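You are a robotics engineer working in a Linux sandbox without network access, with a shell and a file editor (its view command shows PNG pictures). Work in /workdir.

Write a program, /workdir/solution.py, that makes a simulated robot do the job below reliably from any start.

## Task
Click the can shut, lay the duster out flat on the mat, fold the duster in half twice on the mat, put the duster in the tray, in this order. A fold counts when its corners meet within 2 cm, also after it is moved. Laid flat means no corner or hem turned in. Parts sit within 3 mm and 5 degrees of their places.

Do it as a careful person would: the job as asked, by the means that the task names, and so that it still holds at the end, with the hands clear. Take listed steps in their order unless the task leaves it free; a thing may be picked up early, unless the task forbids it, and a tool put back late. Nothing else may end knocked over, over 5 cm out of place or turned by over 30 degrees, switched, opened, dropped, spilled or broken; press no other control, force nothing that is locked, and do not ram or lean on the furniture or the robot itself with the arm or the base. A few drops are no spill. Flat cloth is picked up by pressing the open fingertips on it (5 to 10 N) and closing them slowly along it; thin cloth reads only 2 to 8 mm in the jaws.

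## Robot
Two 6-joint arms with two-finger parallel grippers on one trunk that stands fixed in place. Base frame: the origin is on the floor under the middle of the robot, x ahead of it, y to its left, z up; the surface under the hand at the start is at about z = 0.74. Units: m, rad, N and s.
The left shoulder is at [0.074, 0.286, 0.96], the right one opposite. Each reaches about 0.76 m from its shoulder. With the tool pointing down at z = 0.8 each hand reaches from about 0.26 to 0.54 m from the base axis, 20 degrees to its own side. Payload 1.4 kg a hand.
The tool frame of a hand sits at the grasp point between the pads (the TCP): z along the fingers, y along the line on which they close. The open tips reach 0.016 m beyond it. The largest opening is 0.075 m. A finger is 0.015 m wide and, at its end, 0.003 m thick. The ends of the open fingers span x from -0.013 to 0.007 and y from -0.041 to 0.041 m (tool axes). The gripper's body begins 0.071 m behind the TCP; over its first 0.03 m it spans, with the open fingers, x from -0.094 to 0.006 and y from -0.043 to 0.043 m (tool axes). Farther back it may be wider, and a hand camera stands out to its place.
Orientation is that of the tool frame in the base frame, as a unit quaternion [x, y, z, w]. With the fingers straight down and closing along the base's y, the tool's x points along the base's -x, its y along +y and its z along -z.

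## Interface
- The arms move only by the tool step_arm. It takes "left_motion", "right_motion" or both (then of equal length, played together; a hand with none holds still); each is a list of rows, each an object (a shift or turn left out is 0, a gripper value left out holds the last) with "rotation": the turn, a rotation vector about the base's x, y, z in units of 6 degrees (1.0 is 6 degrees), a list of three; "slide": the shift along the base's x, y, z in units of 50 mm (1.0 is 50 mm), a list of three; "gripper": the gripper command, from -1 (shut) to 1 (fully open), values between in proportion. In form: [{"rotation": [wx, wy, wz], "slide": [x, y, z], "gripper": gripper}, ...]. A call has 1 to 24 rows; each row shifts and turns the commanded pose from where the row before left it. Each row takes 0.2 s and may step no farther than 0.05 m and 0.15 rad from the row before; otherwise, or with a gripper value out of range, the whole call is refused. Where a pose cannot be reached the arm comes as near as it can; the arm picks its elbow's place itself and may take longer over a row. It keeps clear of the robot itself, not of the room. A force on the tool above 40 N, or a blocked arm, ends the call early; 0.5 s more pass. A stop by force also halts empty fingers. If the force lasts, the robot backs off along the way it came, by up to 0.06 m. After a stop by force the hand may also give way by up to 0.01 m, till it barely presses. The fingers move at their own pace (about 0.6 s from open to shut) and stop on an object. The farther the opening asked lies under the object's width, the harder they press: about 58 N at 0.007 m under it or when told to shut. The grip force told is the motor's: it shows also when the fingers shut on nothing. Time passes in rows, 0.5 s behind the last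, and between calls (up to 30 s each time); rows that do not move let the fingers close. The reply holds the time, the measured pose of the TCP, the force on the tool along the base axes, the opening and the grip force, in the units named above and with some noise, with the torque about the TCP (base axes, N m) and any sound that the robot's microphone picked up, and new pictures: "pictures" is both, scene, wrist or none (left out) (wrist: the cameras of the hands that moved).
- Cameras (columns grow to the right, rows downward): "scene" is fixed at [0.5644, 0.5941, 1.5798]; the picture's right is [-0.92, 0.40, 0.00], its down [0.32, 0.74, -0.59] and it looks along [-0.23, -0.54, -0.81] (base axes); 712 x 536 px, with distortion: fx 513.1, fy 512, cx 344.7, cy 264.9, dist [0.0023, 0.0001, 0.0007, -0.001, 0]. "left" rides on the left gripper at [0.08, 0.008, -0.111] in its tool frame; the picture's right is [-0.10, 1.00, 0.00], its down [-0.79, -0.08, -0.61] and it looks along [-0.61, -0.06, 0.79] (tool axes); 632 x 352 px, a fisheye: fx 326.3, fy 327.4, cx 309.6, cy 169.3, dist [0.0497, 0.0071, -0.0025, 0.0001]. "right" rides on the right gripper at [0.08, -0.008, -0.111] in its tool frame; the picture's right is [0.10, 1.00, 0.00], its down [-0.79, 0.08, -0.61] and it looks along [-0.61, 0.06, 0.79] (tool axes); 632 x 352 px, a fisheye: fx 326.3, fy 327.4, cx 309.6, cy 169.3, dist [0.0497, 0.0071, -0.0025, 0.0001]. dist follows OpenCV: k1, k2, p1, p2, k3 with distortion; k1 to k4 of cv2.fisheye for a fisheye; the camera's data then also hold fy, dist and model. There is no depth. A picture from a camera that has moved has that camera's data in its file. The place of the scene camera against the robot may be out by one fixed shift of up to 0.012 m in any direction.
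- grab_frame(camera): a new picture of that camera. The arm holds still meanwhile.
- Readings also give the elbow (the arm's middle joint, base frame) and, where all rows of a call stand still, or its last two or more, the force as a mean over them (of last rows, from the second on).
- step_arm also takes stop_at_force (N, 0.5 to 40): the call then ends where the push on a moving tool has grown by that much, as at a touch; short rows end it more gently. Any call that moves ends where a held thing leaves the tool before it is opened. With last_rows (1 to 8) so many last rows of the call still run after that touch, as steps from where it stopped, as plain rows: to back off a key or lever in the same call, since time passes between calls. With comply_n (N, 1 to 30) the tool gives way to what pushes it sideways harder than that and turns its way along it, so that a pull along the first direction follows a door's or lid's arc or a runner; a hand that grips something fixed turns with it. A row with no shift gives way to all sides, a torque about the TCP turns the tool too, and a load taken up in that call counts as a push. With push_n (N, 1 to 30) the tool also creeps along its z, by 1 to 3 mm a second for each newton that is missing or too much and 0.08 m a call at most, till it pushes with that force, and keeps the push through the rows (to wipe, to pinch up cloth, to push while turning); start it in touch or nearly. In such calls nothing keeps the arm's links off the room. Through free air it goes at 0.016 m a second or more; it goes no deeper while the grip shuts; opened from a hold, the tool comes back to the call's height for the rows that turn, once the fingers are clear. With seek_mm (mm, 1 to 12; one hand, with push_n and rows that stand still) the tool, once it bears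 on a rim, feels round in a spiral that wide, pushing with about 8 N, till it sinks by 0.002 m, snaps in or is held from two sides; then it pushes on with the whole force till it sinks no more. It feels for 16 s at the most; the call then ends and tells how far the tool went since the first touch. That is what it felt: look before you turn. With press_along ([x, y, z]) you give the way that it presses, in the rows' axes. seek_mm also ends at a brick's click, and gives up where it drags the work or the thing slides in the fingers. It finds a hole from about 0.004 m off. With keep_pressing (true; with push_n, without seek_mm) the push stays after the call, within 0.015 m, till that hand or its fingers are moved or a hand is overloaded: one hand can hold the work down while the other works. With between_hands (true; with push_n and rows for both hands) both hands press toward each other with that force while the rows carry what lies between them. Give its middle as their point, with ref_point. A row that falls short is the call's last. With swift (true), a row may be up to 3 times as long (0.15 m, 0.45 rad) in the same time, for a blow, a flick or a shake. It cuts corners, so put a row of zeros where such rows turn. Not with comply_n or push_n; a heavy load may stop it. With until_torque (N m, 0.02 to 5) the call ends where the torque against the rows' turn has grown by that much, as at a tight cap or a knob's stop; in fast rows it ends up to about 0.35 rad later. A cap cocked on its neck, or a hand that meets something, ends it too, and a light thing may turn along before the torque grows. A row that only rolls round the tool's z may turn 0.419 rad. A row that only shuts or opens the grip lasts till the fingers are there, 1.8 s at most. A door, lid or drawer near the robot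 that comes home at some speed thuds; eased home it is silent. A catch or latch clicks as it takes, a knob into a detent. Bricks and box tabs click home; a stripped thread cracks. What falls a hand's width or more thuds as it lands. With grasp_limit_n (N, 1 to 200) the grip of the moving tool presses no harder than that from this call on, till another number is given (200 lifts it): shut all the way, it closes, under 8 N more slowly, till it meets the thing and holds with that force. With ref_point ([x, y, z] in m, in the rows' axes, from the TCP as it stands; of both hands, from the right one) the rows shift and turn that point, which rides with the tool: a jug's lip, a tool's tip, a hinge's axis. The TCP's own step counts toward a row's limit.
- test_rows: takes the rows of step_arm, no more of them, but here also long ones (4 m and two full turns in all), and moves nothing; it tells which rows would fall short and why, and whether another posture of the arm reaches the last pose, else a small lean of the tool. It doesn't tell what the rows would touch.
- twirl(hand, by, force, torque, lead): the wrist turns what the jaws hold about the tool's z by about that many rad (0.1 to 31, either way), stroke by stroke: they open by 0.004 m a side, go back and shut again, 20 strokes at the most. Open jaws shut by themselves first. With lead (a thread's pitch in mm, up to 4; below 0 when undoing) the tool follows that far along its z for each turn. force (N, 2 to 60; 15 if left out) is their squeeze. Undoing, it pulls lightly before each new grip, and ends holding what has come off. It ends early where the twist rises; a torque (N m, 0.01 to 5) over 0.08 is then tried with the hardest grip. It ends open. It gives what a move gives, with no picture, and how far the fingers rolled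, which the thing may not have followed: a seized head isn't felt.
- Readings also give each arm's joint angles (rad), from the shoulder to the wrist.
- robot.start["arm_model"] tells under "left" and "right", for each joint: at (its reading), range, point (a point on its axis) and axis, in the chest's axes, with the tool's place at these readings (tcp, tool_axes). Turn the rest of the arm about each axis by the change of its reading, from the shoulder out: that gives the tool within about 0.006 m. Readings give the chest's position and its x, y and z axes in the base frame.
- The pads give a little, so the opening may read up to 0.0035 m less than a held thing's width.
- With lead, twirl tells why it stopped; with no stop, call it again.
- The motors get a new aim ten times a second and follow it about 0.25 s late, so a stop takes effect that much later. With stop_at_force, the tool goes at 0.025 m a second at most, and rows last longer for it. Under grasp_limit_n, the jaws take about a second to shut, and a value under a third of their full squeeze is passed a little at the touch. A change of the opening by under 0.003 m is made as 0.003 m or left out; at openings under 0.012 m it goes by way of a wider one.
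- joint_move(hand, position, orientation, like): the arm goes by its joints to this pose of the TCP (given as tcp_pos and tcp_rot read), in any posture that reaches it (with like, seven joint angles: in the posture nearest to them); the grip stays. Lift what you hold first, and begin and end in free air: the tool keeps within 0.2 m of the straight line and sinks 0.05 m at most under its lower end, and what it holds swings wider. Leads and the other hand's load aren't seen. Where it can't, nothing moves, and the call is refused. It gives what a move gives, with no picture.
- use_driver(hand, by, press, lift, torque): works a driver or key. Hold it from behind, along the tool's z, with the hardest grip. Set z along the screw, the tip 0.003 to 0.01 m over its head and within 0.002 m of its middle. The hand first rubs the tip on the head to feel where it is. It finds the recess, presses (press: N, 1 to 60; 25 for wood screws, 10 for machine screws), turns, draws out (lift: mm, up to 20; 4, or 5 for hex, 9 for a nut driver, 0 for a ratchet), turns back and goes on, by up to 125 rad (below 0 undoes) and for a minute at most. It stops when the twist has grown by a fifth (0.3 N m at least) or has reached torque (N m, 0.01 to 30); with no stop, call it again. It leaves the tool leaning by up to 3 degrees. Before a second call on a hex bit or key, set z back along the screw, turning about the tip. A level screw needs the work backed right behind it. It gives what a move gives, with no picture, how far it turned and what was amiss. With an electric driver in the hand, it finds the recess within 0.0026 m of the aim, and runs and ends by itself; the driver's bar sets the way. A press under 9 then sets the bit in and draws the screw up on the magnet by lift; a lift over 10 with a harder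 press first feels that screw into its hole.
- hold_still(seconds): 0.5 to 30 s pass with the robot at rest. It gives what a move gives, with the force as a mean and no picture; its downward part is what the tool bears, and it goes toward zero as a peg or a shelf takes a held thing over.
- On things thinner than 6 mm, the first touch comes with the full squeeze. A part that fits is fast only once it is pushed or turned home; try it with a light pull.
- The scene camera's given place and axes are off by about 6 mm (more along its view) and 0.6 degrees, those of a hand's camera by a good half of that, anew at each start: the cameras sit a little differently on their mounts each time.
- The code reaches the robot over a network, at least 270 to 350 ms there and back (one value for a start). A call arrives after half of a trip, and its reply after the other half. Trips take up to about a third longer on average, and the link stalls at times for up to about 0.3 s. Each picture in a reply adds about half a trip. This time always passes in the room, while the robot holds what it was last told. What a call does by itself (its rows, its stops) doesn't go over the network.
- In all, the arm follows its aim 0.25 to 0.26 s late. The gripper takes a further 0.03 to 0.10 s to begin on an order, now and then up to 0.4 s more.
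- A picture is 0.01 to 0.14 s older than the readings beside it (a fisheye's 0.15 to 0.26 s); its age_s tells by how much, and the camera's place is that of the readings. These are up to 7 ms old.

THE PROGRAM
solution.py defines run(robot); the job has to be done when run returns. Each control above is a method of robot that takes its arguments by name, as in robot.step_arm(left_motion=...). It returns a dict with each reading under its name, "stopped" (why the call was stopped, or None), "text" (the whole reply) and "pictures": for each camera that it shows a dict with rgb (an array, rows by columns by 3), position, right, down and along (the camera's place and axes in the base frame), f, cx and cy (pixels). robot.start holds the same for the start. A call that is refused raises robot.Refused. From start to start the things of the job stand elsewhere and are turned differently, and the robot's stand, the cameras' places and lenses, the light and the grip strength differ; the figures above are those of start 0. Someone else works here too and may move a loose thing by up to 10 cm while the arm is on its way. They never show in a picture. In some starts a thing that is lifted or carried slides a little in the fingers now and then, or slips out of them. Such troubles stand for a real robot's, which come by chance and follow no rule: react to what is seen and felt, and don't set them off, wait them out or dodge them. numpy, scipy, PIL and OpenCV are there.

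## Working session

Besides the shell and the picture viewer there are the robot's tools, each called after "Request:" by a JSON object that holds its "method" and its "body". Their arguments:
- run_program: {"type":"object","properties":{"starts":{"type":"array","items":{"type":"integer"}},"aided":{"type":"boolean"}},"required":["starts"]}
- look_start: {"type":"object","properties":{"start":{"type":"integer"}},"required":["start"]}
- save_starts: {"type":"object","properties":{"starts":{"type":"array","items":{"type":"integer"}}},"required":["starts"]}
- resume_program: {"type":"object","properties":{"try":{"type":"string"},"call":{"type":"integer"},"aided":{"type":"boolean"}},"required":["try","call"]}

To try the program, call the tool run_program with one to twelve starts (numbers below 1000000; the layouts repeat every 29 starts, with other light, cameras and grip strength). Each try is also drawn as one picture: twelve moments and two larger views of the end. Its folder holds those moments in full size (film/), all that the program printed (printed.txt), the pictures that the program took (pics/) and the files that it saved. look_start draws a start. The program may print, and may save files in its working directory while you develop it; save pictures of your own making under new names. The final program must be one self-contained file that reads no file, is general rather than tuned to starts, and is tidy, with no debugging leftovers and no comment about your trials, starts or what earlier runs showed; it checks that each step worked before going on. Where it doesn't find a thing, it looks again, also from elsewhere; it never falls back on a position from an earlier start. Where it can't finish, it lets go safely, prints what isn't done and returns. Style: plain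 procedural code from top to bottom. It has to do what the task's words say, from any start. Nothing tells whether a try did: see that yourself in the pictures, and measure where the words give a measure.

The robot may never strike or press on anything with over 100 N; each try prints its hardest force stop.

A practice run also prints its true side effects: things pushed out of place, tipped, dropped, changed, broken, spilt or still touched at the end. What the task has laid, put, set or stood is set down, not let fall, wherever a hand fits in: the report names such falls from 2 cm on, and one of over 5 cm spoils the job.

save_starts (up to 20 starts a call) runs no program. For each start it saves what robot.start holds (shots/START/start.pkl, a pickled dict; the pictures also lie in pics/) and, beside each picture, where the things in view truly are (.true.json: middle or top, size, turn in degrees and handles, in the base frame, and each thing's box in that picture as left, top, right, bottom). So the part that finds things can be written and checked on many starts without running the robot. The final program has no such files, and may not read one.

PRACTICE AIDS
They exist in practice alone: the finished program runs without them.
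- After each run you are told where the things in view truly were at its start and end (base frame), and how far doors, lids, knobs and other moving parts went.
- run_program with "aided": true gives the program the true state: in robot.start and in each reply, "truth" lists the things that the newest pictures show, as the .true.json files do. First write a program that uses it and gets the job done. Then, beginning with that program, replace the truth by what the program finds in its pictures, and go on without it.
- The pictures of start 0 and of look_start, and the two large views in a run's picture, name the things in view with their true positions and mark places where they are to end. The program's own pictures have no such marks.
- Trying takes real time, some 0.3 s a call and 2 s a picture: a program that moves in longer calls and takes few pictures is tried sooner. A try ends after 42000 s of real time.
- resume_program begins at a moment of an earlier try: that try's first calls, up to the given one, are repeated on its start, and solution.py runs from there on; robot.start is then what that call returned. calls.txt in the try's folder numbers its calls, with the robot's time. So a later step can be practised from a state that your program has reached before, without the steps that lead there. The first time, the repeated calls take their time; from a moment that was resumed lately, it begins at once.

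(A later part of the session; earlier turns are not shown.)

```bash
cd /workdir/dev; cat core.py
```

```text
import cv2
import numpy as np
from scipy.optimize import least_squares
from scipy.spatial.transform import Rotation

HANDS = ("left", "right")
SIDE = {"left": 1.0, "right": -1.0}
OTHER = {"left": "right", "right": "left"}
UP = np.array([0.0, 0.0, 1.0])
TABLE = 0.74
OPEN = 0.075
DOWN_TOOL = np.diag([-1.0, 1.0, -1.0])
TIP = np.array([0.003, 0.0, 0.016])
ERROR_TERMS = 24

S = {}


# ---------------------------------------------------------------- geometry

def unit(v):
    v = np.asarray(v, float)
    return v / (np.linalg.norm(v) + 1e-12)


def length(v):
    return float(np.linalg.norm(v))


def rot(v):
    return cv2.Rodrigues(np.asarray(v, float))[0]


def rotvec(R):
    return Rotation.from_matrix(R).as_rotvec()


def heading(v):
    return float(np.degrees(np.arctan2(v[1], v[0])))


def direction(degrees):
    return np.array([np.cos(np.radians(degrees)), np.sin(np.radians(degrees))])


def wrap(degrees, period=360.0):
    return (degrees + period / 2) % period - period / 2


def above(xy, level):
    return np.array([xy[0], xy[1], TABLE + level])


# ---------------------------------------------------------------- arm model

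def tool(yaw, pitch=0.0):
    """Fingers down, turned by yaw and leaning forward by pitch (degrees)."""
    return rot([0, 0, np.radians(yaw)]) @ rot([0, -np.radians(pitch), 0]) @ DOWN_TOOL


def shoulder(hand):
    return np.array([0.06, 0.3 * SIDE[hand], 0.96])


def arm_chain(hand, p, R):
    """Joint points and axes for a TCP pose, and how far it is from the arm's limits."""
    upper, fore = 0.264, 0.2523
    wrist = p - 0.044 * R[:, 0] - 0.1663 * R[:, 2]
    w = wrist - shoulder(hand)
    Z = rot([0, 0, np.arctan2(w[1], w[0])])
    M = Z.T @ R @ DOWN_TOOL
    pitch, side, roll = np.arctan2(M[0, 2], M[2, 2]), -np.arcsin(np.clip(M[1, 2], -1, 1)), np.arctan2(M[1, 0], M[1, 1])
    x, z = np.hypot(w[0], w[1]) - 0.02 + 0.074 * np.sin(pitch), w[2] + 0.074 * np.cos(pitch)
    span = np.hypot(x, z)
    bend = np.arccos(np.clip((span ** 2 - upper ** 2 - fore ** 2) / (2 * upper * fore), -1, 1))
    lift = np.arctan2(x, z) - np.arctan2(fore * np.sin(bend), upper + fore * np.cos(bend))
    elbow = bend + 0.2402
    room = min((upper + fore - span) * 8, 3.054 - elbow, 1.536 - abs(pitch + np.pi - lift - elbow),
               1.536 - abs(side), 2.059 - abs(roll), lift + 1.2)
    P = Z @ rot([0, pitch, 0])
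    top = shoulder(hand) + 0.02 * Z[:, 0]
    points = [shoulder(hand), top, top + upper * Z @ [np.sin(lift), 0, np.cos(lift)], wrist + 0.074 * P[:, 2], wrist, wrist]
    return np.array(points), np.array([UP, Z[:, 1], Z[:, 1], Z[:, 1], P[:, 0], R[:, 2]]), room


def error_basis(hand, p, R):
    """Turn and shift of the tool for each kind of error: joint zeros, mounts, sag and link lengths."""
    points, axes, _ = arm_chain(hand, p, R)
    joint = np.c_[axes, np.cross(axes, p - points)]
    load = np.sum(axes * np.cross(p - 0.04 * R[:, 0] - 0.13 * R[:, 2] - points, -UP), axis=1)
    eye, none = np.eye(3), np.zeros((3, 3))
    links = np.diff(points[1:5], axis=0)
    return np.vstack([0.03 * joint,
                      0.012 * np.c_[eye, np.cross(eye, p - points[0])][:2], 0.007 * np.c_[none, eye],
                      0.008 * np.c_[R.T, none], 0.005 * np.c_[none, R.T],
                      0.1 * (joint * load[:, None])[1:5],
                      0.003 * np.c_[none, links / np.linalg.norm(links, axis=1, keepdims=True)]]).T


def read_pose(hand, reply=None):
    reply = reply or S["reply"]
    return np.array(reply[hand + "_tcp_pos"], float), Rotation.from_quat(reply[hand + "_tcp_rot"]).as_matrix()


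def to_true(hand, p, R):
    """Where the fingertips truly are when the arm reads this pose."""
    e = error_basis(hand, p, R) @ S["error"][hand]
    R = rot(e[:3]) @ R
    return p + e[3:] + R @ (TIP + S["tip"][hand]), R


def to_read(hand, tip, R):
    p, Q = tip - R @ TIP, R
    for _ in range(3):
        e = error_basis(hand, p, Q) @ S["error"][hand]
        p, Q = tip - e[3:] - R @ (TIP + S["tip"][hand]), rot(-e[:3]) @ R
    return p, Q


def pose(hand):
    return to_true(hand, *read_pose(hand))


def aim(hand):
    return to_true(hand, *S["aim"][hand])


def hand_points(tip, R, width):
    """Points on the fingers, the gripper's body and, last, the camera."""
    fingers = [(x, side * (width / 2 + 0.003 + 0.27 * s), -s) for s in (0, 0.015, 0.03, 0.05, 0.07) for side in (-1, 1)
               for x in (0.004, -0.006 - 0.45 * s, -0.016 - 0.9 * s)]
    body = [(x, y, -s) for x in (0.005, -0.045, -0.097) for y in (-0.05, 0, 0.05) for s in (0.087, 0.13, 0.18)]
    return tip + np.array(fingers + body + [(0.04, 0, -0.135), (0.08, 0, -0.121)]) @ R.T


def clearance(points, posts):
    """The least distance from points to upright posts given by their tops."""
    d = points[:, None] - posts[None]
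    d[..., 2] = np.maximum(d[..., 2], 0)
    return float(np.sqrt((d ** 2).sum(2).min())) if len(posts) else 1.0


def margin(hand, tip, R):
    """How easily a pose is reached: below 0 not at all, from 0.2 on freely. The robot's own beam and post count."""
    p, Q = to_read(hand, np.asarray(tip, float), R)
    points = hand_points(p + Q @ TIP, Q, OPEN)
    beam = np.maximum(points[:, 0] - 0.172, points[:, 2] - 0.86).min()
    post = length((points[-1] - shoulder(hand))[:2]) - 0.095
    return min(arm_chain(hand, p, Q)[2], 16 * beam, 16 * post)


def easiest(hand, tip, turns):
    """The first of these turns that the arm reaches with ease, or else the best."""
    tip, best = np.asarray(tip, float), None
    for R in turns:
        room = min(margin(hand, tip, R), 0.2)
        if best is None or room > best[0]:
            best = room, R
        if room >= 0.2:
            break
    return tip, best[1]


def posed(hand, tip, yaw, lean=0.0, most=35.0):
    """A pose at this point with both fingertips level, leaning as nearly as it can by lean."""
    return easiest(hand, tip, (tool(yaw, pitch) for pitch in sorted(np.arange(-20, most + 0.1, 2.5), key=lambda pitch: abs(pitch - lean))))


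def reaching(hand, tip, R):
    """A pose at this point, turned like R but leaning away from the shoulder as far as the arm needs."""
    outward = heading(tip - shoulder(hand))
    return easiest(hand, tip, (tool(outward, tilt) @ tool(outward).T @ R for tilt in np.arange(0, 70, 2.5)))


# ---------------------------------------------------------------- motion

def line(hand, start, goal, step=0.03, rows=None):
    """Poses along a straight way; the wrist rolls the way round that it can."""
    (p0, R0), (p1, R1) = start, goal
    y0, y1 = (heading(p - shoulder(hand)) + wrap(heading(R[:, 1]) - 90 - heading(p - shoulder(hand))) for p, R in (start, goal))
    L0, L1 = tool(y0).T @ R0, tool(y1).T @ R1
    lean = rotvec(L1 @ L0.T)
    rows = rows or max(1, int(np.ceil(max(length(p1 - p0) / step, np.hypot(length(lean), np.radians(y1 - y0)) / 0.13))))
    return [(p0 + (p1 - p0) * t, tool(y0 + (y1 - y0) * t) @ rot(lean * t) @ L0) for t in np.arange(1, rows + 1) / rows]


def next_row(hand, goal):
    """The row that leads to a pose (None: the last one). Friction holds each joint back, so each is sent a little farther."""
    (p0, R0), (sent, turned) = S["aim"][hand], S["sent"][hand]
    p, R = S["aim"][hand] = (p0, R0) if goal is None else to_read(hand, *goal)
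    points, axes, _ = arm_chain(hand, p, R)
    J = np.c_[axes, np.cross(axes, p - points)].T
    turning = np.linalg.lstsq(J, np.r_[rotvec(R @ R0.T), p - p0], rcond=1e-3)[0]
    slack = np.array([0.004, 0.047 * length((points[4] - points[0])[:2]), 0.012, 0.01, 0.01, 0.01])
    S["lead"][hand] = np.clip(S["lead"][hand] + 6 * (turning - np.clip(turning, -0.001, 0.001)), -slack, slack)
    lead = J @ S["lead"][hand]
    slide, turn = p + lead[3:] - sent, rotvec(rot(lead[:3]) @ R @ turned.T)
    share = 1 / max(1, length(slide) / 0.0495, length(turn) / 0.148)
    S["sent"][hand] = sent + share * slide, rot(share * turn) @ turned
    return {"slide": (share * slide / 0.05).tolist(), "rotation": (share * turn / np.radians(6)).tolist()}


def restart(hand):
    """Go on from the pose that the arm reads."""
    S["aim"][hand], S["sent"][hand], S["lead"][hand], S["pressed"][hand] = read_pose(hand), read_pose(hand), np.zeros(6), np.inf


def rebase(hand, change):
    """Take it that the arm's aim has moved unseen, as it does in pressing."""
    for key in ("aim", "sent"):
        S[key][hand] = S[key][hand][0] + change, S[key][hand][1]


def play(paths, widths=None, **options):
    """Send true fingertip poses, one a row (None holds still), with the openings wanted in each row."""
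    widths, count = widths or {}, max(len(path) for path in paths.values())
    for first in range(0, count, 24):
        motions, last = {}, min(count, first + 24)
        for hand, path in paths.items():
            rows = motions[hand + "_motion"] = [next_row(hand, path[k] if k < len(path) else None) for k in range(first, last)]
            for row, width in zip(rows, np.atleast_1d(widths.get(hand, []))[first:]):
                row["gripper"] = float(np.clip(2 * width / OPEN - 1, -1, 1))
        S["reply"] = S["robot"].step_arm(**motions, **{k: v for k, v in options.items() if k != "pictures" or last == count})
        S["heard"] += str(S["reply"].get("heard") or "")
        cut_short = S["reply"]["stopped"] or "hand out of reach" in S["reply"]["text"]
        for hand in paths:
            z, aimed = read_pose(hand)[0][2], S["aim"][hand][0][2]
            if cut_short:
                restart(hand)
            elif "push_n" in options:
                rebase(hand, (z - options["push_n"] / 500 - aimed) * UP)
                S["pressed"][hand] = z
            elif z > S["pressed"][hand] + 0.006:
                rebase(hand, (z - aimed) * UP)
                S["pressed"][hand] = np.inf
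        if cut_short:
            return False
    return True


def move(goals, step=0.04, widths=None, rest=0, **options):
    """Straight lines to the goals, all hands arriving together."""
    starts = {hand: aim(hand) for hand in goals}
    rows = max(len(line(hand, starts[hand], goals[hand], step)) for hand in goals)
    return play({hand: line(hand, starts[hand], goals[hand], rows=rows) + [None] * rest for hand in goals}, widths, **options)


def shift(hands, offset, step=0.03, **options):
    return move({hand: (aim(hand)[0] + offset, aim(hand)[1]) for hand in hands}, step, **options)


def grip(hands, widths, **options):
    return play({hand: [None] * len(widths) for hand in hands}, {hand: widths for hand in hands}, **options)


def press(hands, width, rows, **options):
    """Press the fingertips down. The first row takes up the joints' slack, or the tips would slide outward."""
    return play({hand: [(aim(hand)[0] - 0.005 * UP, aim(hand)[1])] + [None] * rows for hand in hands}, {hand: width for hand in hands}, **options)


def opening(hand):
    return S["reply"][hand + "_opening"]


def height(hand):
    return pose(hand)[0][2] - TABLE


def blocked(hand):
    """Whether something holds the hand up."""
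    return aim(hand)[0][2] - pose(hand)[0][2] < -0.022 or S["reply"][hand + "_wrist_force"][2] > 16


def settle(goals, tolerance=0.002, tries=3, loose=0.008):
    """Correct the hands till they read at these poses."""
    def worst():
        return max(length(p - pose(hand)[0]) + 0.06 * length(rotvec(R @ pose(hand)[1].T)) for hand, (p, R) in goals.items())

    for _ in range(tries):
        if not tolerance < worst() < 0.045 or any(map(blocked, goals)):
            break
        if not move({hand: (aim(hand)[0] + p - pose(hand)[0], R @ pose(hand)[1].T @ aim(hand)[1]) for hand, (p, R) in goals.items()}, 0.012, rest=1):
            return False
    with open("settle.txt", "a") as out: out.write("%s %d %.1f %.1f\n" % (sys._getframe(1).f_code.co_name, _, worst() * 1000, tolerance * 1000)) #dbg
    return worst() < loose


def lower(hand, p, R, **options):
    """Come down the last few centimetres onto a point, straight from above."""
    return (margin(hand, p, R) > 0.05 and move({hand: (p + 0.02 * UP, R)}, 0.015, rest=1, **options)
            and settle({hand: (p + 0.018 * UP, R)}, 0.006, 2, loose=0.015) and not blocked(hand)
            and shift([hand], p + 0.002 * UP - pose(hand)[0], 0.006, rest=1) and settle({hand: (p, R)}))


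def travel(goals, level=0.12, widths=None, **options):
    """Go to the goals over the top of everything on the table."""
    paths = {}
    for hand, (p, R) in goals.items():
        here = aim(hand)
        rise, over = (reaching(hand, above(q, level), Q) if q[2] < TABLE + level - 0.01 else (q, Q) for q, Q in (here, (p, R)))
        paths[hand] = line(hand, here, rise, 0.035) + line(hand, rise, over, 0.045) + line(hand, over, (p, R), 0.025) + [None] * 2
    arrived = play(paths, widths, **options)
    for hand in goals:
        off = read_pose(hand)[0] - S["aim"][hand][0]
        if length(off) > 0.012:
            rebase(hand, off)
    return arrived


def shut(hands, rows=3, **options):
    """Close the fingers; true if each hand then holds something."""
    grip(hands, list(np.linspace(max(map(opening, hands)), 0, rows + 1)[1:]), **options)
    for _ in range(3):
        if S["reply"]["stopped"]:
            grip(hands, [0], **options)
    return holding(hands)


def holding(hands):
    return all(0.0003 < opening(hand) < 0.018 for hand in hands)


# ---------------------------------------------------------------- cameras

def lens(cam):
    return np.array([cam["f"], cam.get("fy", cam["f"])]), np.array([cam["cx"], cam["cy"]]), np.array(cam.get("dist", [0.0] * 5), float)


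def rays(cam, pixels):
    """Unit rays through pixels, in the camera's own axes."""
    f, centre, dist = lens(cam)
    m = (np.asarray(pixels, float).reshape(-1, 2) - centre) / f
    if cam.get("model") == "fisheye":
        bent = angle = np.linalg.norm(m, axis=1) + 1e-9
        for _ in range(6):
            angle = bent / np.polyval(np.r_[dist[3::-1], 1], angle ** 2)
        return np.c_[m * (np.sin(angle) / bent)[:, None], np.cos(angle)]
    d = np.c_[cv2.undistortPoints(m[:, None], np.eye(3), dist)[:, 0], np.ones(len(m))] if len(m) else np.zeros((0, 3))
    return d / np.linalg.norm(d, axis=1, keepdims=True)


def pixels_of(cam, d):
    """Pixels of directions given in the camera's own axes."""
    f, centre, dist = lens(cam)
    if cam.get("model") == "fisheye":
        r = np.hypot(d[:, 0], d[:, 1]) + 1e-12
        angle = np.minimum(np.arctan2(r, d[:, 2]), 1.6)
        return d[:, :2] * (angle * np.polyval(np.r_[dist[3::-1], 1], angle ** 2) / r)[:, None] * f + centre
    x, y = np.clip(d[:, :2] / np.maximum(d[:, 2:], 1e-3), -2, 2).T
    r2 = x * x + y * y
    k = 1 + dist[0] * r2 + dist[1] * r2 ** 2 + dist[4] * r2 ** 3
    return np.c_[x * k + 2 * dist[2] * x * y + dist[3] * (r2 + 2 * x * x),
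                 y * k + 2 * dist[3] * x * y + dist[2] * (r2 + 2 * y * y)] * f + centre


def camera_pose(view, e=None):
    """The camera's true place and axes."""
    if e is None:
        e = view["basis"] @ S["error"][view["name"]]
    E = rot(e[:3])
    return view["pivot"] + e[3:] + E @ (view["position"] - view["pivot"]), E @ view["axes"]


def project(view, points):
    place, axes = camera_pose(view)
    return pixels_of(view, (np.asarray(points, float).reshape(-1, 3) - place) @ axes)


def on_plane(view, pixels, level=0.0):
    """Where pixels lie on a level plane at this height over the table."""
    place, axes = camera_pose(view)
    d = rays(view, pixels) @ axes.T
    return place[:2] + d[:, :2] * ((TABLE + level - place[2]) / np.minimum(d[:, 2], -0.02))[:, None]


def sample(image, pixels):
    q = np.asarray(pixels, np.float32)
    flat = q.reshape(len(q), -1, 2)
    return cv2.remap(image, flat, None, cv2.INTER_LINEAR, borderMode=cv2.BORDER_REPLICATE).reshape(q.shape[:-1] + image.shape[2:])


def make_view(name, reply, picture):
    """A picture with what is needed to place it, in white-balanced log colours."""
    view = dict(picture, name=name, position=np.array(picture["position"], float))
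    u, _, vt = np.linalg.svd(np.array([picture["right"], picture["down"], picture["along"]], float).T)
    view["axes"] = u @ vt
    if name == "scene":
        view["pivot"], view["basis"] = view["position"], np.diag([0.01] * 3 + [0.01] * 3)
    else:
        view["pivot"], view["tool"] = read_pose(name, reply)
        view["basis"], view["opening"] = error_basis(name, view["pivot"], view["tool"]), reply[name + "_opening"]
    x = cv2.GaussianBlur(picture["rgb"].astype(np.float32), (0, 0), 0.8) + 4
    top = x.max(2)
    pale = (x.min(2) > 0.75 * top) & (top > np.percentile(top, 60)) & (top < 250)
    if name not in S["white"] and pale.sum() > 2000:
        S["white"][name] = np.median(x[pale], axis=0)
    white = S["white"].get(name, np.ones(3, np.float32))
    view["log"] = np.log(x * (white.mean() / white)).astype(np.float32)
    return view


def colour(log, name):
    r, g, b = log.transpose(2, 0, 1)
    if name == "green":
        return (g - r > 0.3) & (g - b > 0.08)
    if name == "greenish":
        return (g - r > 0.08) & (g - b > 0.06)
    if name == "wax":
        return (r - b > 0.2) & (r - g > -0.05) & (r - g < 0.6) & (g - b > 0.12)
    if name == "blue":
        return (b - r > 0.55) & (b - g > 0.35)
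    return (r - b > 0.33) & ((r - g > 0.03) | (r > 5.45)) & (r - g < 0.6) & (g - b > 0.17)


def overhead(view, centre, half, level, cell):
    """The picture spread on a level plane: the places of the cells, their colours and which of them it covers."""
    steps = np.arange(-half, half, cell)
    grid = np.stack(np.meshgrid(steps, steps, indexing="ij"), -1) + centre[:2]
    pixels = project(view, np.c_[grid.reshape(-1, 2), np.full(len(steps) ** 2, TABLE + level)]).reshape(grid.shape)
    return grid, sample(view["log"], pixels), np.all((pixels > 1) & (pixels < np.array(view["log"].shape[1::-1]) - 2), axis=-1)


def blobs(mask, smallest):
    """The connected parts of a mask, largest first."""
    count, labels, stats, _ = cv2.connectedComponentsWithStats(mask.astype(np.uint8))
    return [labels == i for i in np.argsort(-stats[1:, 4]) + 1 if stats[i, 4] >= smallest]


def tidy(mask, size=3):
    return cv2.morphologyEx(mask.astype(np.uint8), cv2.MORPH_OPEN, np.ones((size, size), np.uint8)) > 0


def outline(mask):
    """Border pixels of a mask, and the outward direction at each."""
    contours, _ = cv2.findContours(mask.astype(np.uint8), cv2.RETR_LIST, cv2.CHAIN_APPROX_NONE)
    if not contours:
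        return np.zeros((0, 2)), np.zeros((0, 2))
    p = np.vstack(contours)[:, 0]
    soft = cv2.GaussianBlur(mask.astype(np.float32), (0, 0), 2.5)
    n = -np.c_[cv2.Sobel(soft, -1, 1, 0)[p[:, 1], p[:, 0]], cv2.Sobel(soft, -1, 0, 1)[p[:, 1], p[:, 0]]]
    inside = (p.min(1) > 5) & (p[:, 0] < mask.shape[1] - 6) & (p[:, 1] < mask.shape[0] - 6)
    return p[inside].astype(float), (n / (np.linalg.norm(n, axis=1, keepdims=True) + 1e-9))[inside]


def table_border(view, mask):
    """Exact pixels of a dark mask's border where the pale table lies behind it."""
    p, n = outline(mask)
    if not len(p):
        return p
    t = np.arange(-3, 5.1, 0.5)
    r, g, b = sample(view["log"], p[:, None] + n[:, None] * t[:, None]).transpose(2, 0, 1)
    good = (np.abs(r - g)[:, -1] < 0.1) & (np.abs(b - g)[:, -1] < 0.12) & (r[:, -1] - r[:, 0] > 0.7)
    v = np.exp(r)
    share = np.clip((v[:, -1:] - v) / (v[:, -1:] - v[:, :1] + 1e-6), 0, 1)
    return (p + n * (t[0] - 0.25 + 0.5 * share.sum(1))[:, None])[good]


# ---------------------------------------------------------------- calibration on the mat's edges

def mat_corners(mat=None):
    x, y, turn, a, b = S["mat"] if mat is None else mat
    return np.array([[a, b], [-a, b], [-a, -b], [a, -b]]) @ rot([0, 0, turn])[:2, :2].T + [x, y]


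def mat_pixels(view):
    parts = blobs(tidy(colour(view["log"], "green"), 5), 600)
    if not parts:
        return np.zeros((0, 2))
    return table_border(view, np.any([m for m in parts if m.sum() > 0.2 * parts[0].sum()], axis=0))


def edge_misfit(view, x, sides=None):
    """Pixel distances from the seen mat edge to the model; x is the camera's error, then the mat."""
    place, axes = camera_pose(view, x[:6])
    d = view["edge"] @ axes.T
    a = np.c_[mat_corners(x[6:]), np.full(4, TABLE)] - place
    b = np.roll(a, -1, axis=0)
    n = np.cross(a, b)
    n /= np.linalg.norm(n, axis=1, keepdims=True)
    off = d @ n.T
    if sides is None:
        a, b = (v / np.linalg.norm(v, axis=1, keepdims=True) for v in (a, b))
        beyond = np.maximum(0, np.maximum(-d @ np.cross(n, a).T, -d @ np.cross(b, n).T))
        sides = np.argmin(np.hypot(off, beyond), axis=1)
    return off[np.arange(len(d)), sides] * view["f"], sides


def calibrate(scales=(3.0, 1.5)):
    """Fit the mat, the scene camera and both arms' errors to all mat edges seen so far."""
    spans = {"scene": slice(5, 11), "left": slice(11, 11 + ERROR_TERMS), "right": slice(11 + ERROR_TERMS, None)}
    for scale in scales:
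        x = np.r_[S["mat"], S["error"]["scene"], S["error"]["left"], S["error"]["right"]]
        prior = np.r_[np.full(5, 1 / 0.03 ** 2), np.ones(len(x) - 5)]
        H, g = np.diag(prior), prior * (x - np.r_[S["mat_seen"], np.zeros(len(x) - 5)])
        for view in S["edges"]:
            local = np.r_[view["basis"] @ S["error"][view["name"]], S["mat"]]
            r, sides = edge_misfit(view, local)
            J = np.array([edge_misfit(view, local + 1e-5 * e, sides)[0] - r for e in np.eye(11)]).T / 1e-5
            A = np.zeros((len(r), len(x)))
            A[:, :5], A[:, spans[view["name"]]] = J[:, 6:], J[:, :6] @ view["basis"]
            w = (2.0 if view["name"] == "scene" else 0.25) / (1 + (r / scale) ** 2)
            H, g = H + A.T @ (A * w[:, None]), g + A.T @ (w * r)
        x -= np.linalg.solve(H, g)
        S["mat"] = x[:5]
        S["error"] = {name: x[span] for name, span in spans.items()}


def remember_edges(view):
    edge = mat_pixels(view)
    if len(edge) >= 40:
        edge = edge[np.linspace(0, len(edge) - 1, 200 if view["name"] == "scene" else 48).astype(int)]
        S["edges"].append(dict({k: view[k] for k in ("name", "position", "axes", "pivot", "basis", "f")}, edge=rays(view, edge)))


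def views(learn=True):
    """The pictures of the last reply; the mat's edges in them refine the calibration."""
    found = {name: make_view(name, S["reply"], picture) for name, picture in S["reply"].get("pictures", {}).items()}
    if learn:
        for name in HANDS:
            if name in found:
                remember_edges(found[name])
        calibrate()
    return found


def parked(hand, swing=0.0):
    """The hand's pose at rest, swung outward round the shoulder by so many degrees."""
    Z = rot([0, 0, np.radians(swing * SIDE[hand])])
    return shoulder(hand) + Z @ [0.16, 0.11 * SIDE[hand], 0.01], Z @ tool(20 * SIDE[hand])


def in_sight(hand, swing):
    """How many points of a parked arm stand between the scene camera and the work."""
    eye = np.array(S["robot"].start["pictures"]["scene"]["position"])
    sights = np.vstack([hand_points(*parked(hand, swing), OPEN), arm_chain(hand, *parked(hand, swing))[0][2:]]) - eye
    shadows = eye[:2] + sights[:, :2] * (TABLE - eye[2]) / np.minimum(sights[:, 2:], -0.01)
    return np.all(np.abs(shadows - [0.42, 0.1]) < [0.24, 0.4], axis=1).sum()


def picture_of(name):
    return make_view(name, S["reply"], S["robot"].grab_frame(camera=name)["pictures"][name])


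def look():
    """A new scene picture; a parked arm that would hide the work swings aside for it."""
    arcs = {}
    for hand in HANDS:
        swing = min(range(0, 106, 15), key=lambda swing: in_sight(hand, swing) + swing / 8)
        if swing and length(aim(hand)[0] - parked(hand)[0]) < 0.05:
            arcs[hand] = [parked(hand, angle) for angle in range(0, swing + 1, 5)]
    if arcs:
        play({hand: arc + [None] * 2 for hand, arc in arcs.items()})
    view = picture_of("scene")
    if arcs:
        play({hand: arc[::-1] for hand, arc in arcs.items()})
    return view


def find_fingertips(hand, shots):
    """How far the fingertips lie from where the hand's camera expects them."""
    view = shots[0]
    bright = np.max([2.5 * np.exp(v["log"].max(2)) - 1.5 * np.exp(v["log"].min(2)) for v in shots], axis=0)

    def expected(offset):
        tips = view["pivot"] + (offset + [[0.0065, -0.0388, 0.0135], [0.0065, 0.0388, 0.0135]]) @ view["tool"].T
        return pixels_of(view, (tips - view["position"]) @ view["axes"])

    seen = []
    for u, v in np.round(expected(np.zeros(3))).astype(int):
        patch = cv2.resize(bright[v - 30:v + 45, u - 30:u + 30], None, fx=4, fy=4, interpolation=cv2.INTER_LINEAR)
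        dark = blobs(patch < 0.6 * np.percentile(patch, 5) + 0.4 * np.percentile(patch, 50), 1000)
        if not dark or dark[0][0].any():
            return np.zeros(3)
        rows, columns = np.nonzero(dark[0])
        seen.append([u - 30.4 + columns[rows < rows.min() + 8].mean() / 4, v - 30.4 + rows.min() / 4])
    fit = least_squares(lambda d: np.r_[(expected(d) - seen).ravel(), d / 0.008], np.zeros(3))
    return fit.x if length(fit.x) < 0.015 else np.zeros(3)


def begin(robot):
    S.clear()
    S.update(robot=robot, done=0, reply=robot.start, edges=[], white={}, heard="", aim={}, sent={}, lead={}, pressed={},
             tip={hand: np.zeros(3) for hand in HANDS},
             error={"scene": np.zeros(6), "left": np.zeros(ERROR_TERMS), "right": np.zeros(ERROR_TERMS)})
    for hand in HANDS:
        restart(hand)


def find_mat(view):
    if len(mat_pixels(view)) < 200:
        return False
    points = on_plane(view, outline(blobs(tidy(colour(view["log"], "green"), 7), 1)[0])[0])
    centre, size, turn = cv2.minAreaRect(points.astype(np.float32))
    if abs(wrap(turn, 180)) > 45:
        size = size[::-1]
    S["mat"] = S["mat_seen"] = np.r_[centre, np.radians(wrap(turn, 90)), np.array(size) / 2]
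    remember_edges(view)
    calibrate((30, 10, 3))
    return True


def park(hands=HANDS):
    """Bring the open hands out of the scene camera's way; an arm that is stuck draws back a little first."""
    for _ in range(3):
        if travel({hand: parked(hand) for hand in hands}, widths={hand: OPEN for hand in hands}):
            break
        for hand in hands:
            p, R = pose(hand)
            move({hand: reaching(hand, p + 0.04 * unit(above(shoulder(hand) + [0.25, 0, 0], 0.25) - p), R)})


def survey():
    """Find the mat, then view it with both hands to learn where the arms truly are."""
    park()
    if not find_mat(look()):
        return False
    x, y = S["mat"][:2]
    shots = {hand: [] for hand in HANDS}
    plan = [((-0.20, 0.20, 0.22), 35, 0), ((-0.02, 0.20, 0.13), 75, 10), ((-0.17, 0.13, 0.11), 5, 15), ((-0.10, 0.17, 0.20), 45, 25)]
    for (dx, dy, level), yaw, pitch in plan:
        move({hand: posed(hand, above((max(x + dx, 0.23), y + dy * SIDE[hand]), level), -yaw * SIDE[hand], pitch) for hand in HANDS},
             0.048, rest=2, pictures="wrist")
        for hand, view in views(False).items():
            shots[hand].append(view)
            remember_edges(view)
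    calibrate((40, 20, 10, 5, 3, 1.5, 1.5))
    for hand in HANDS:
        S["tip"][hand] = find_fingertips(hand, shots[hand])
    return True
```

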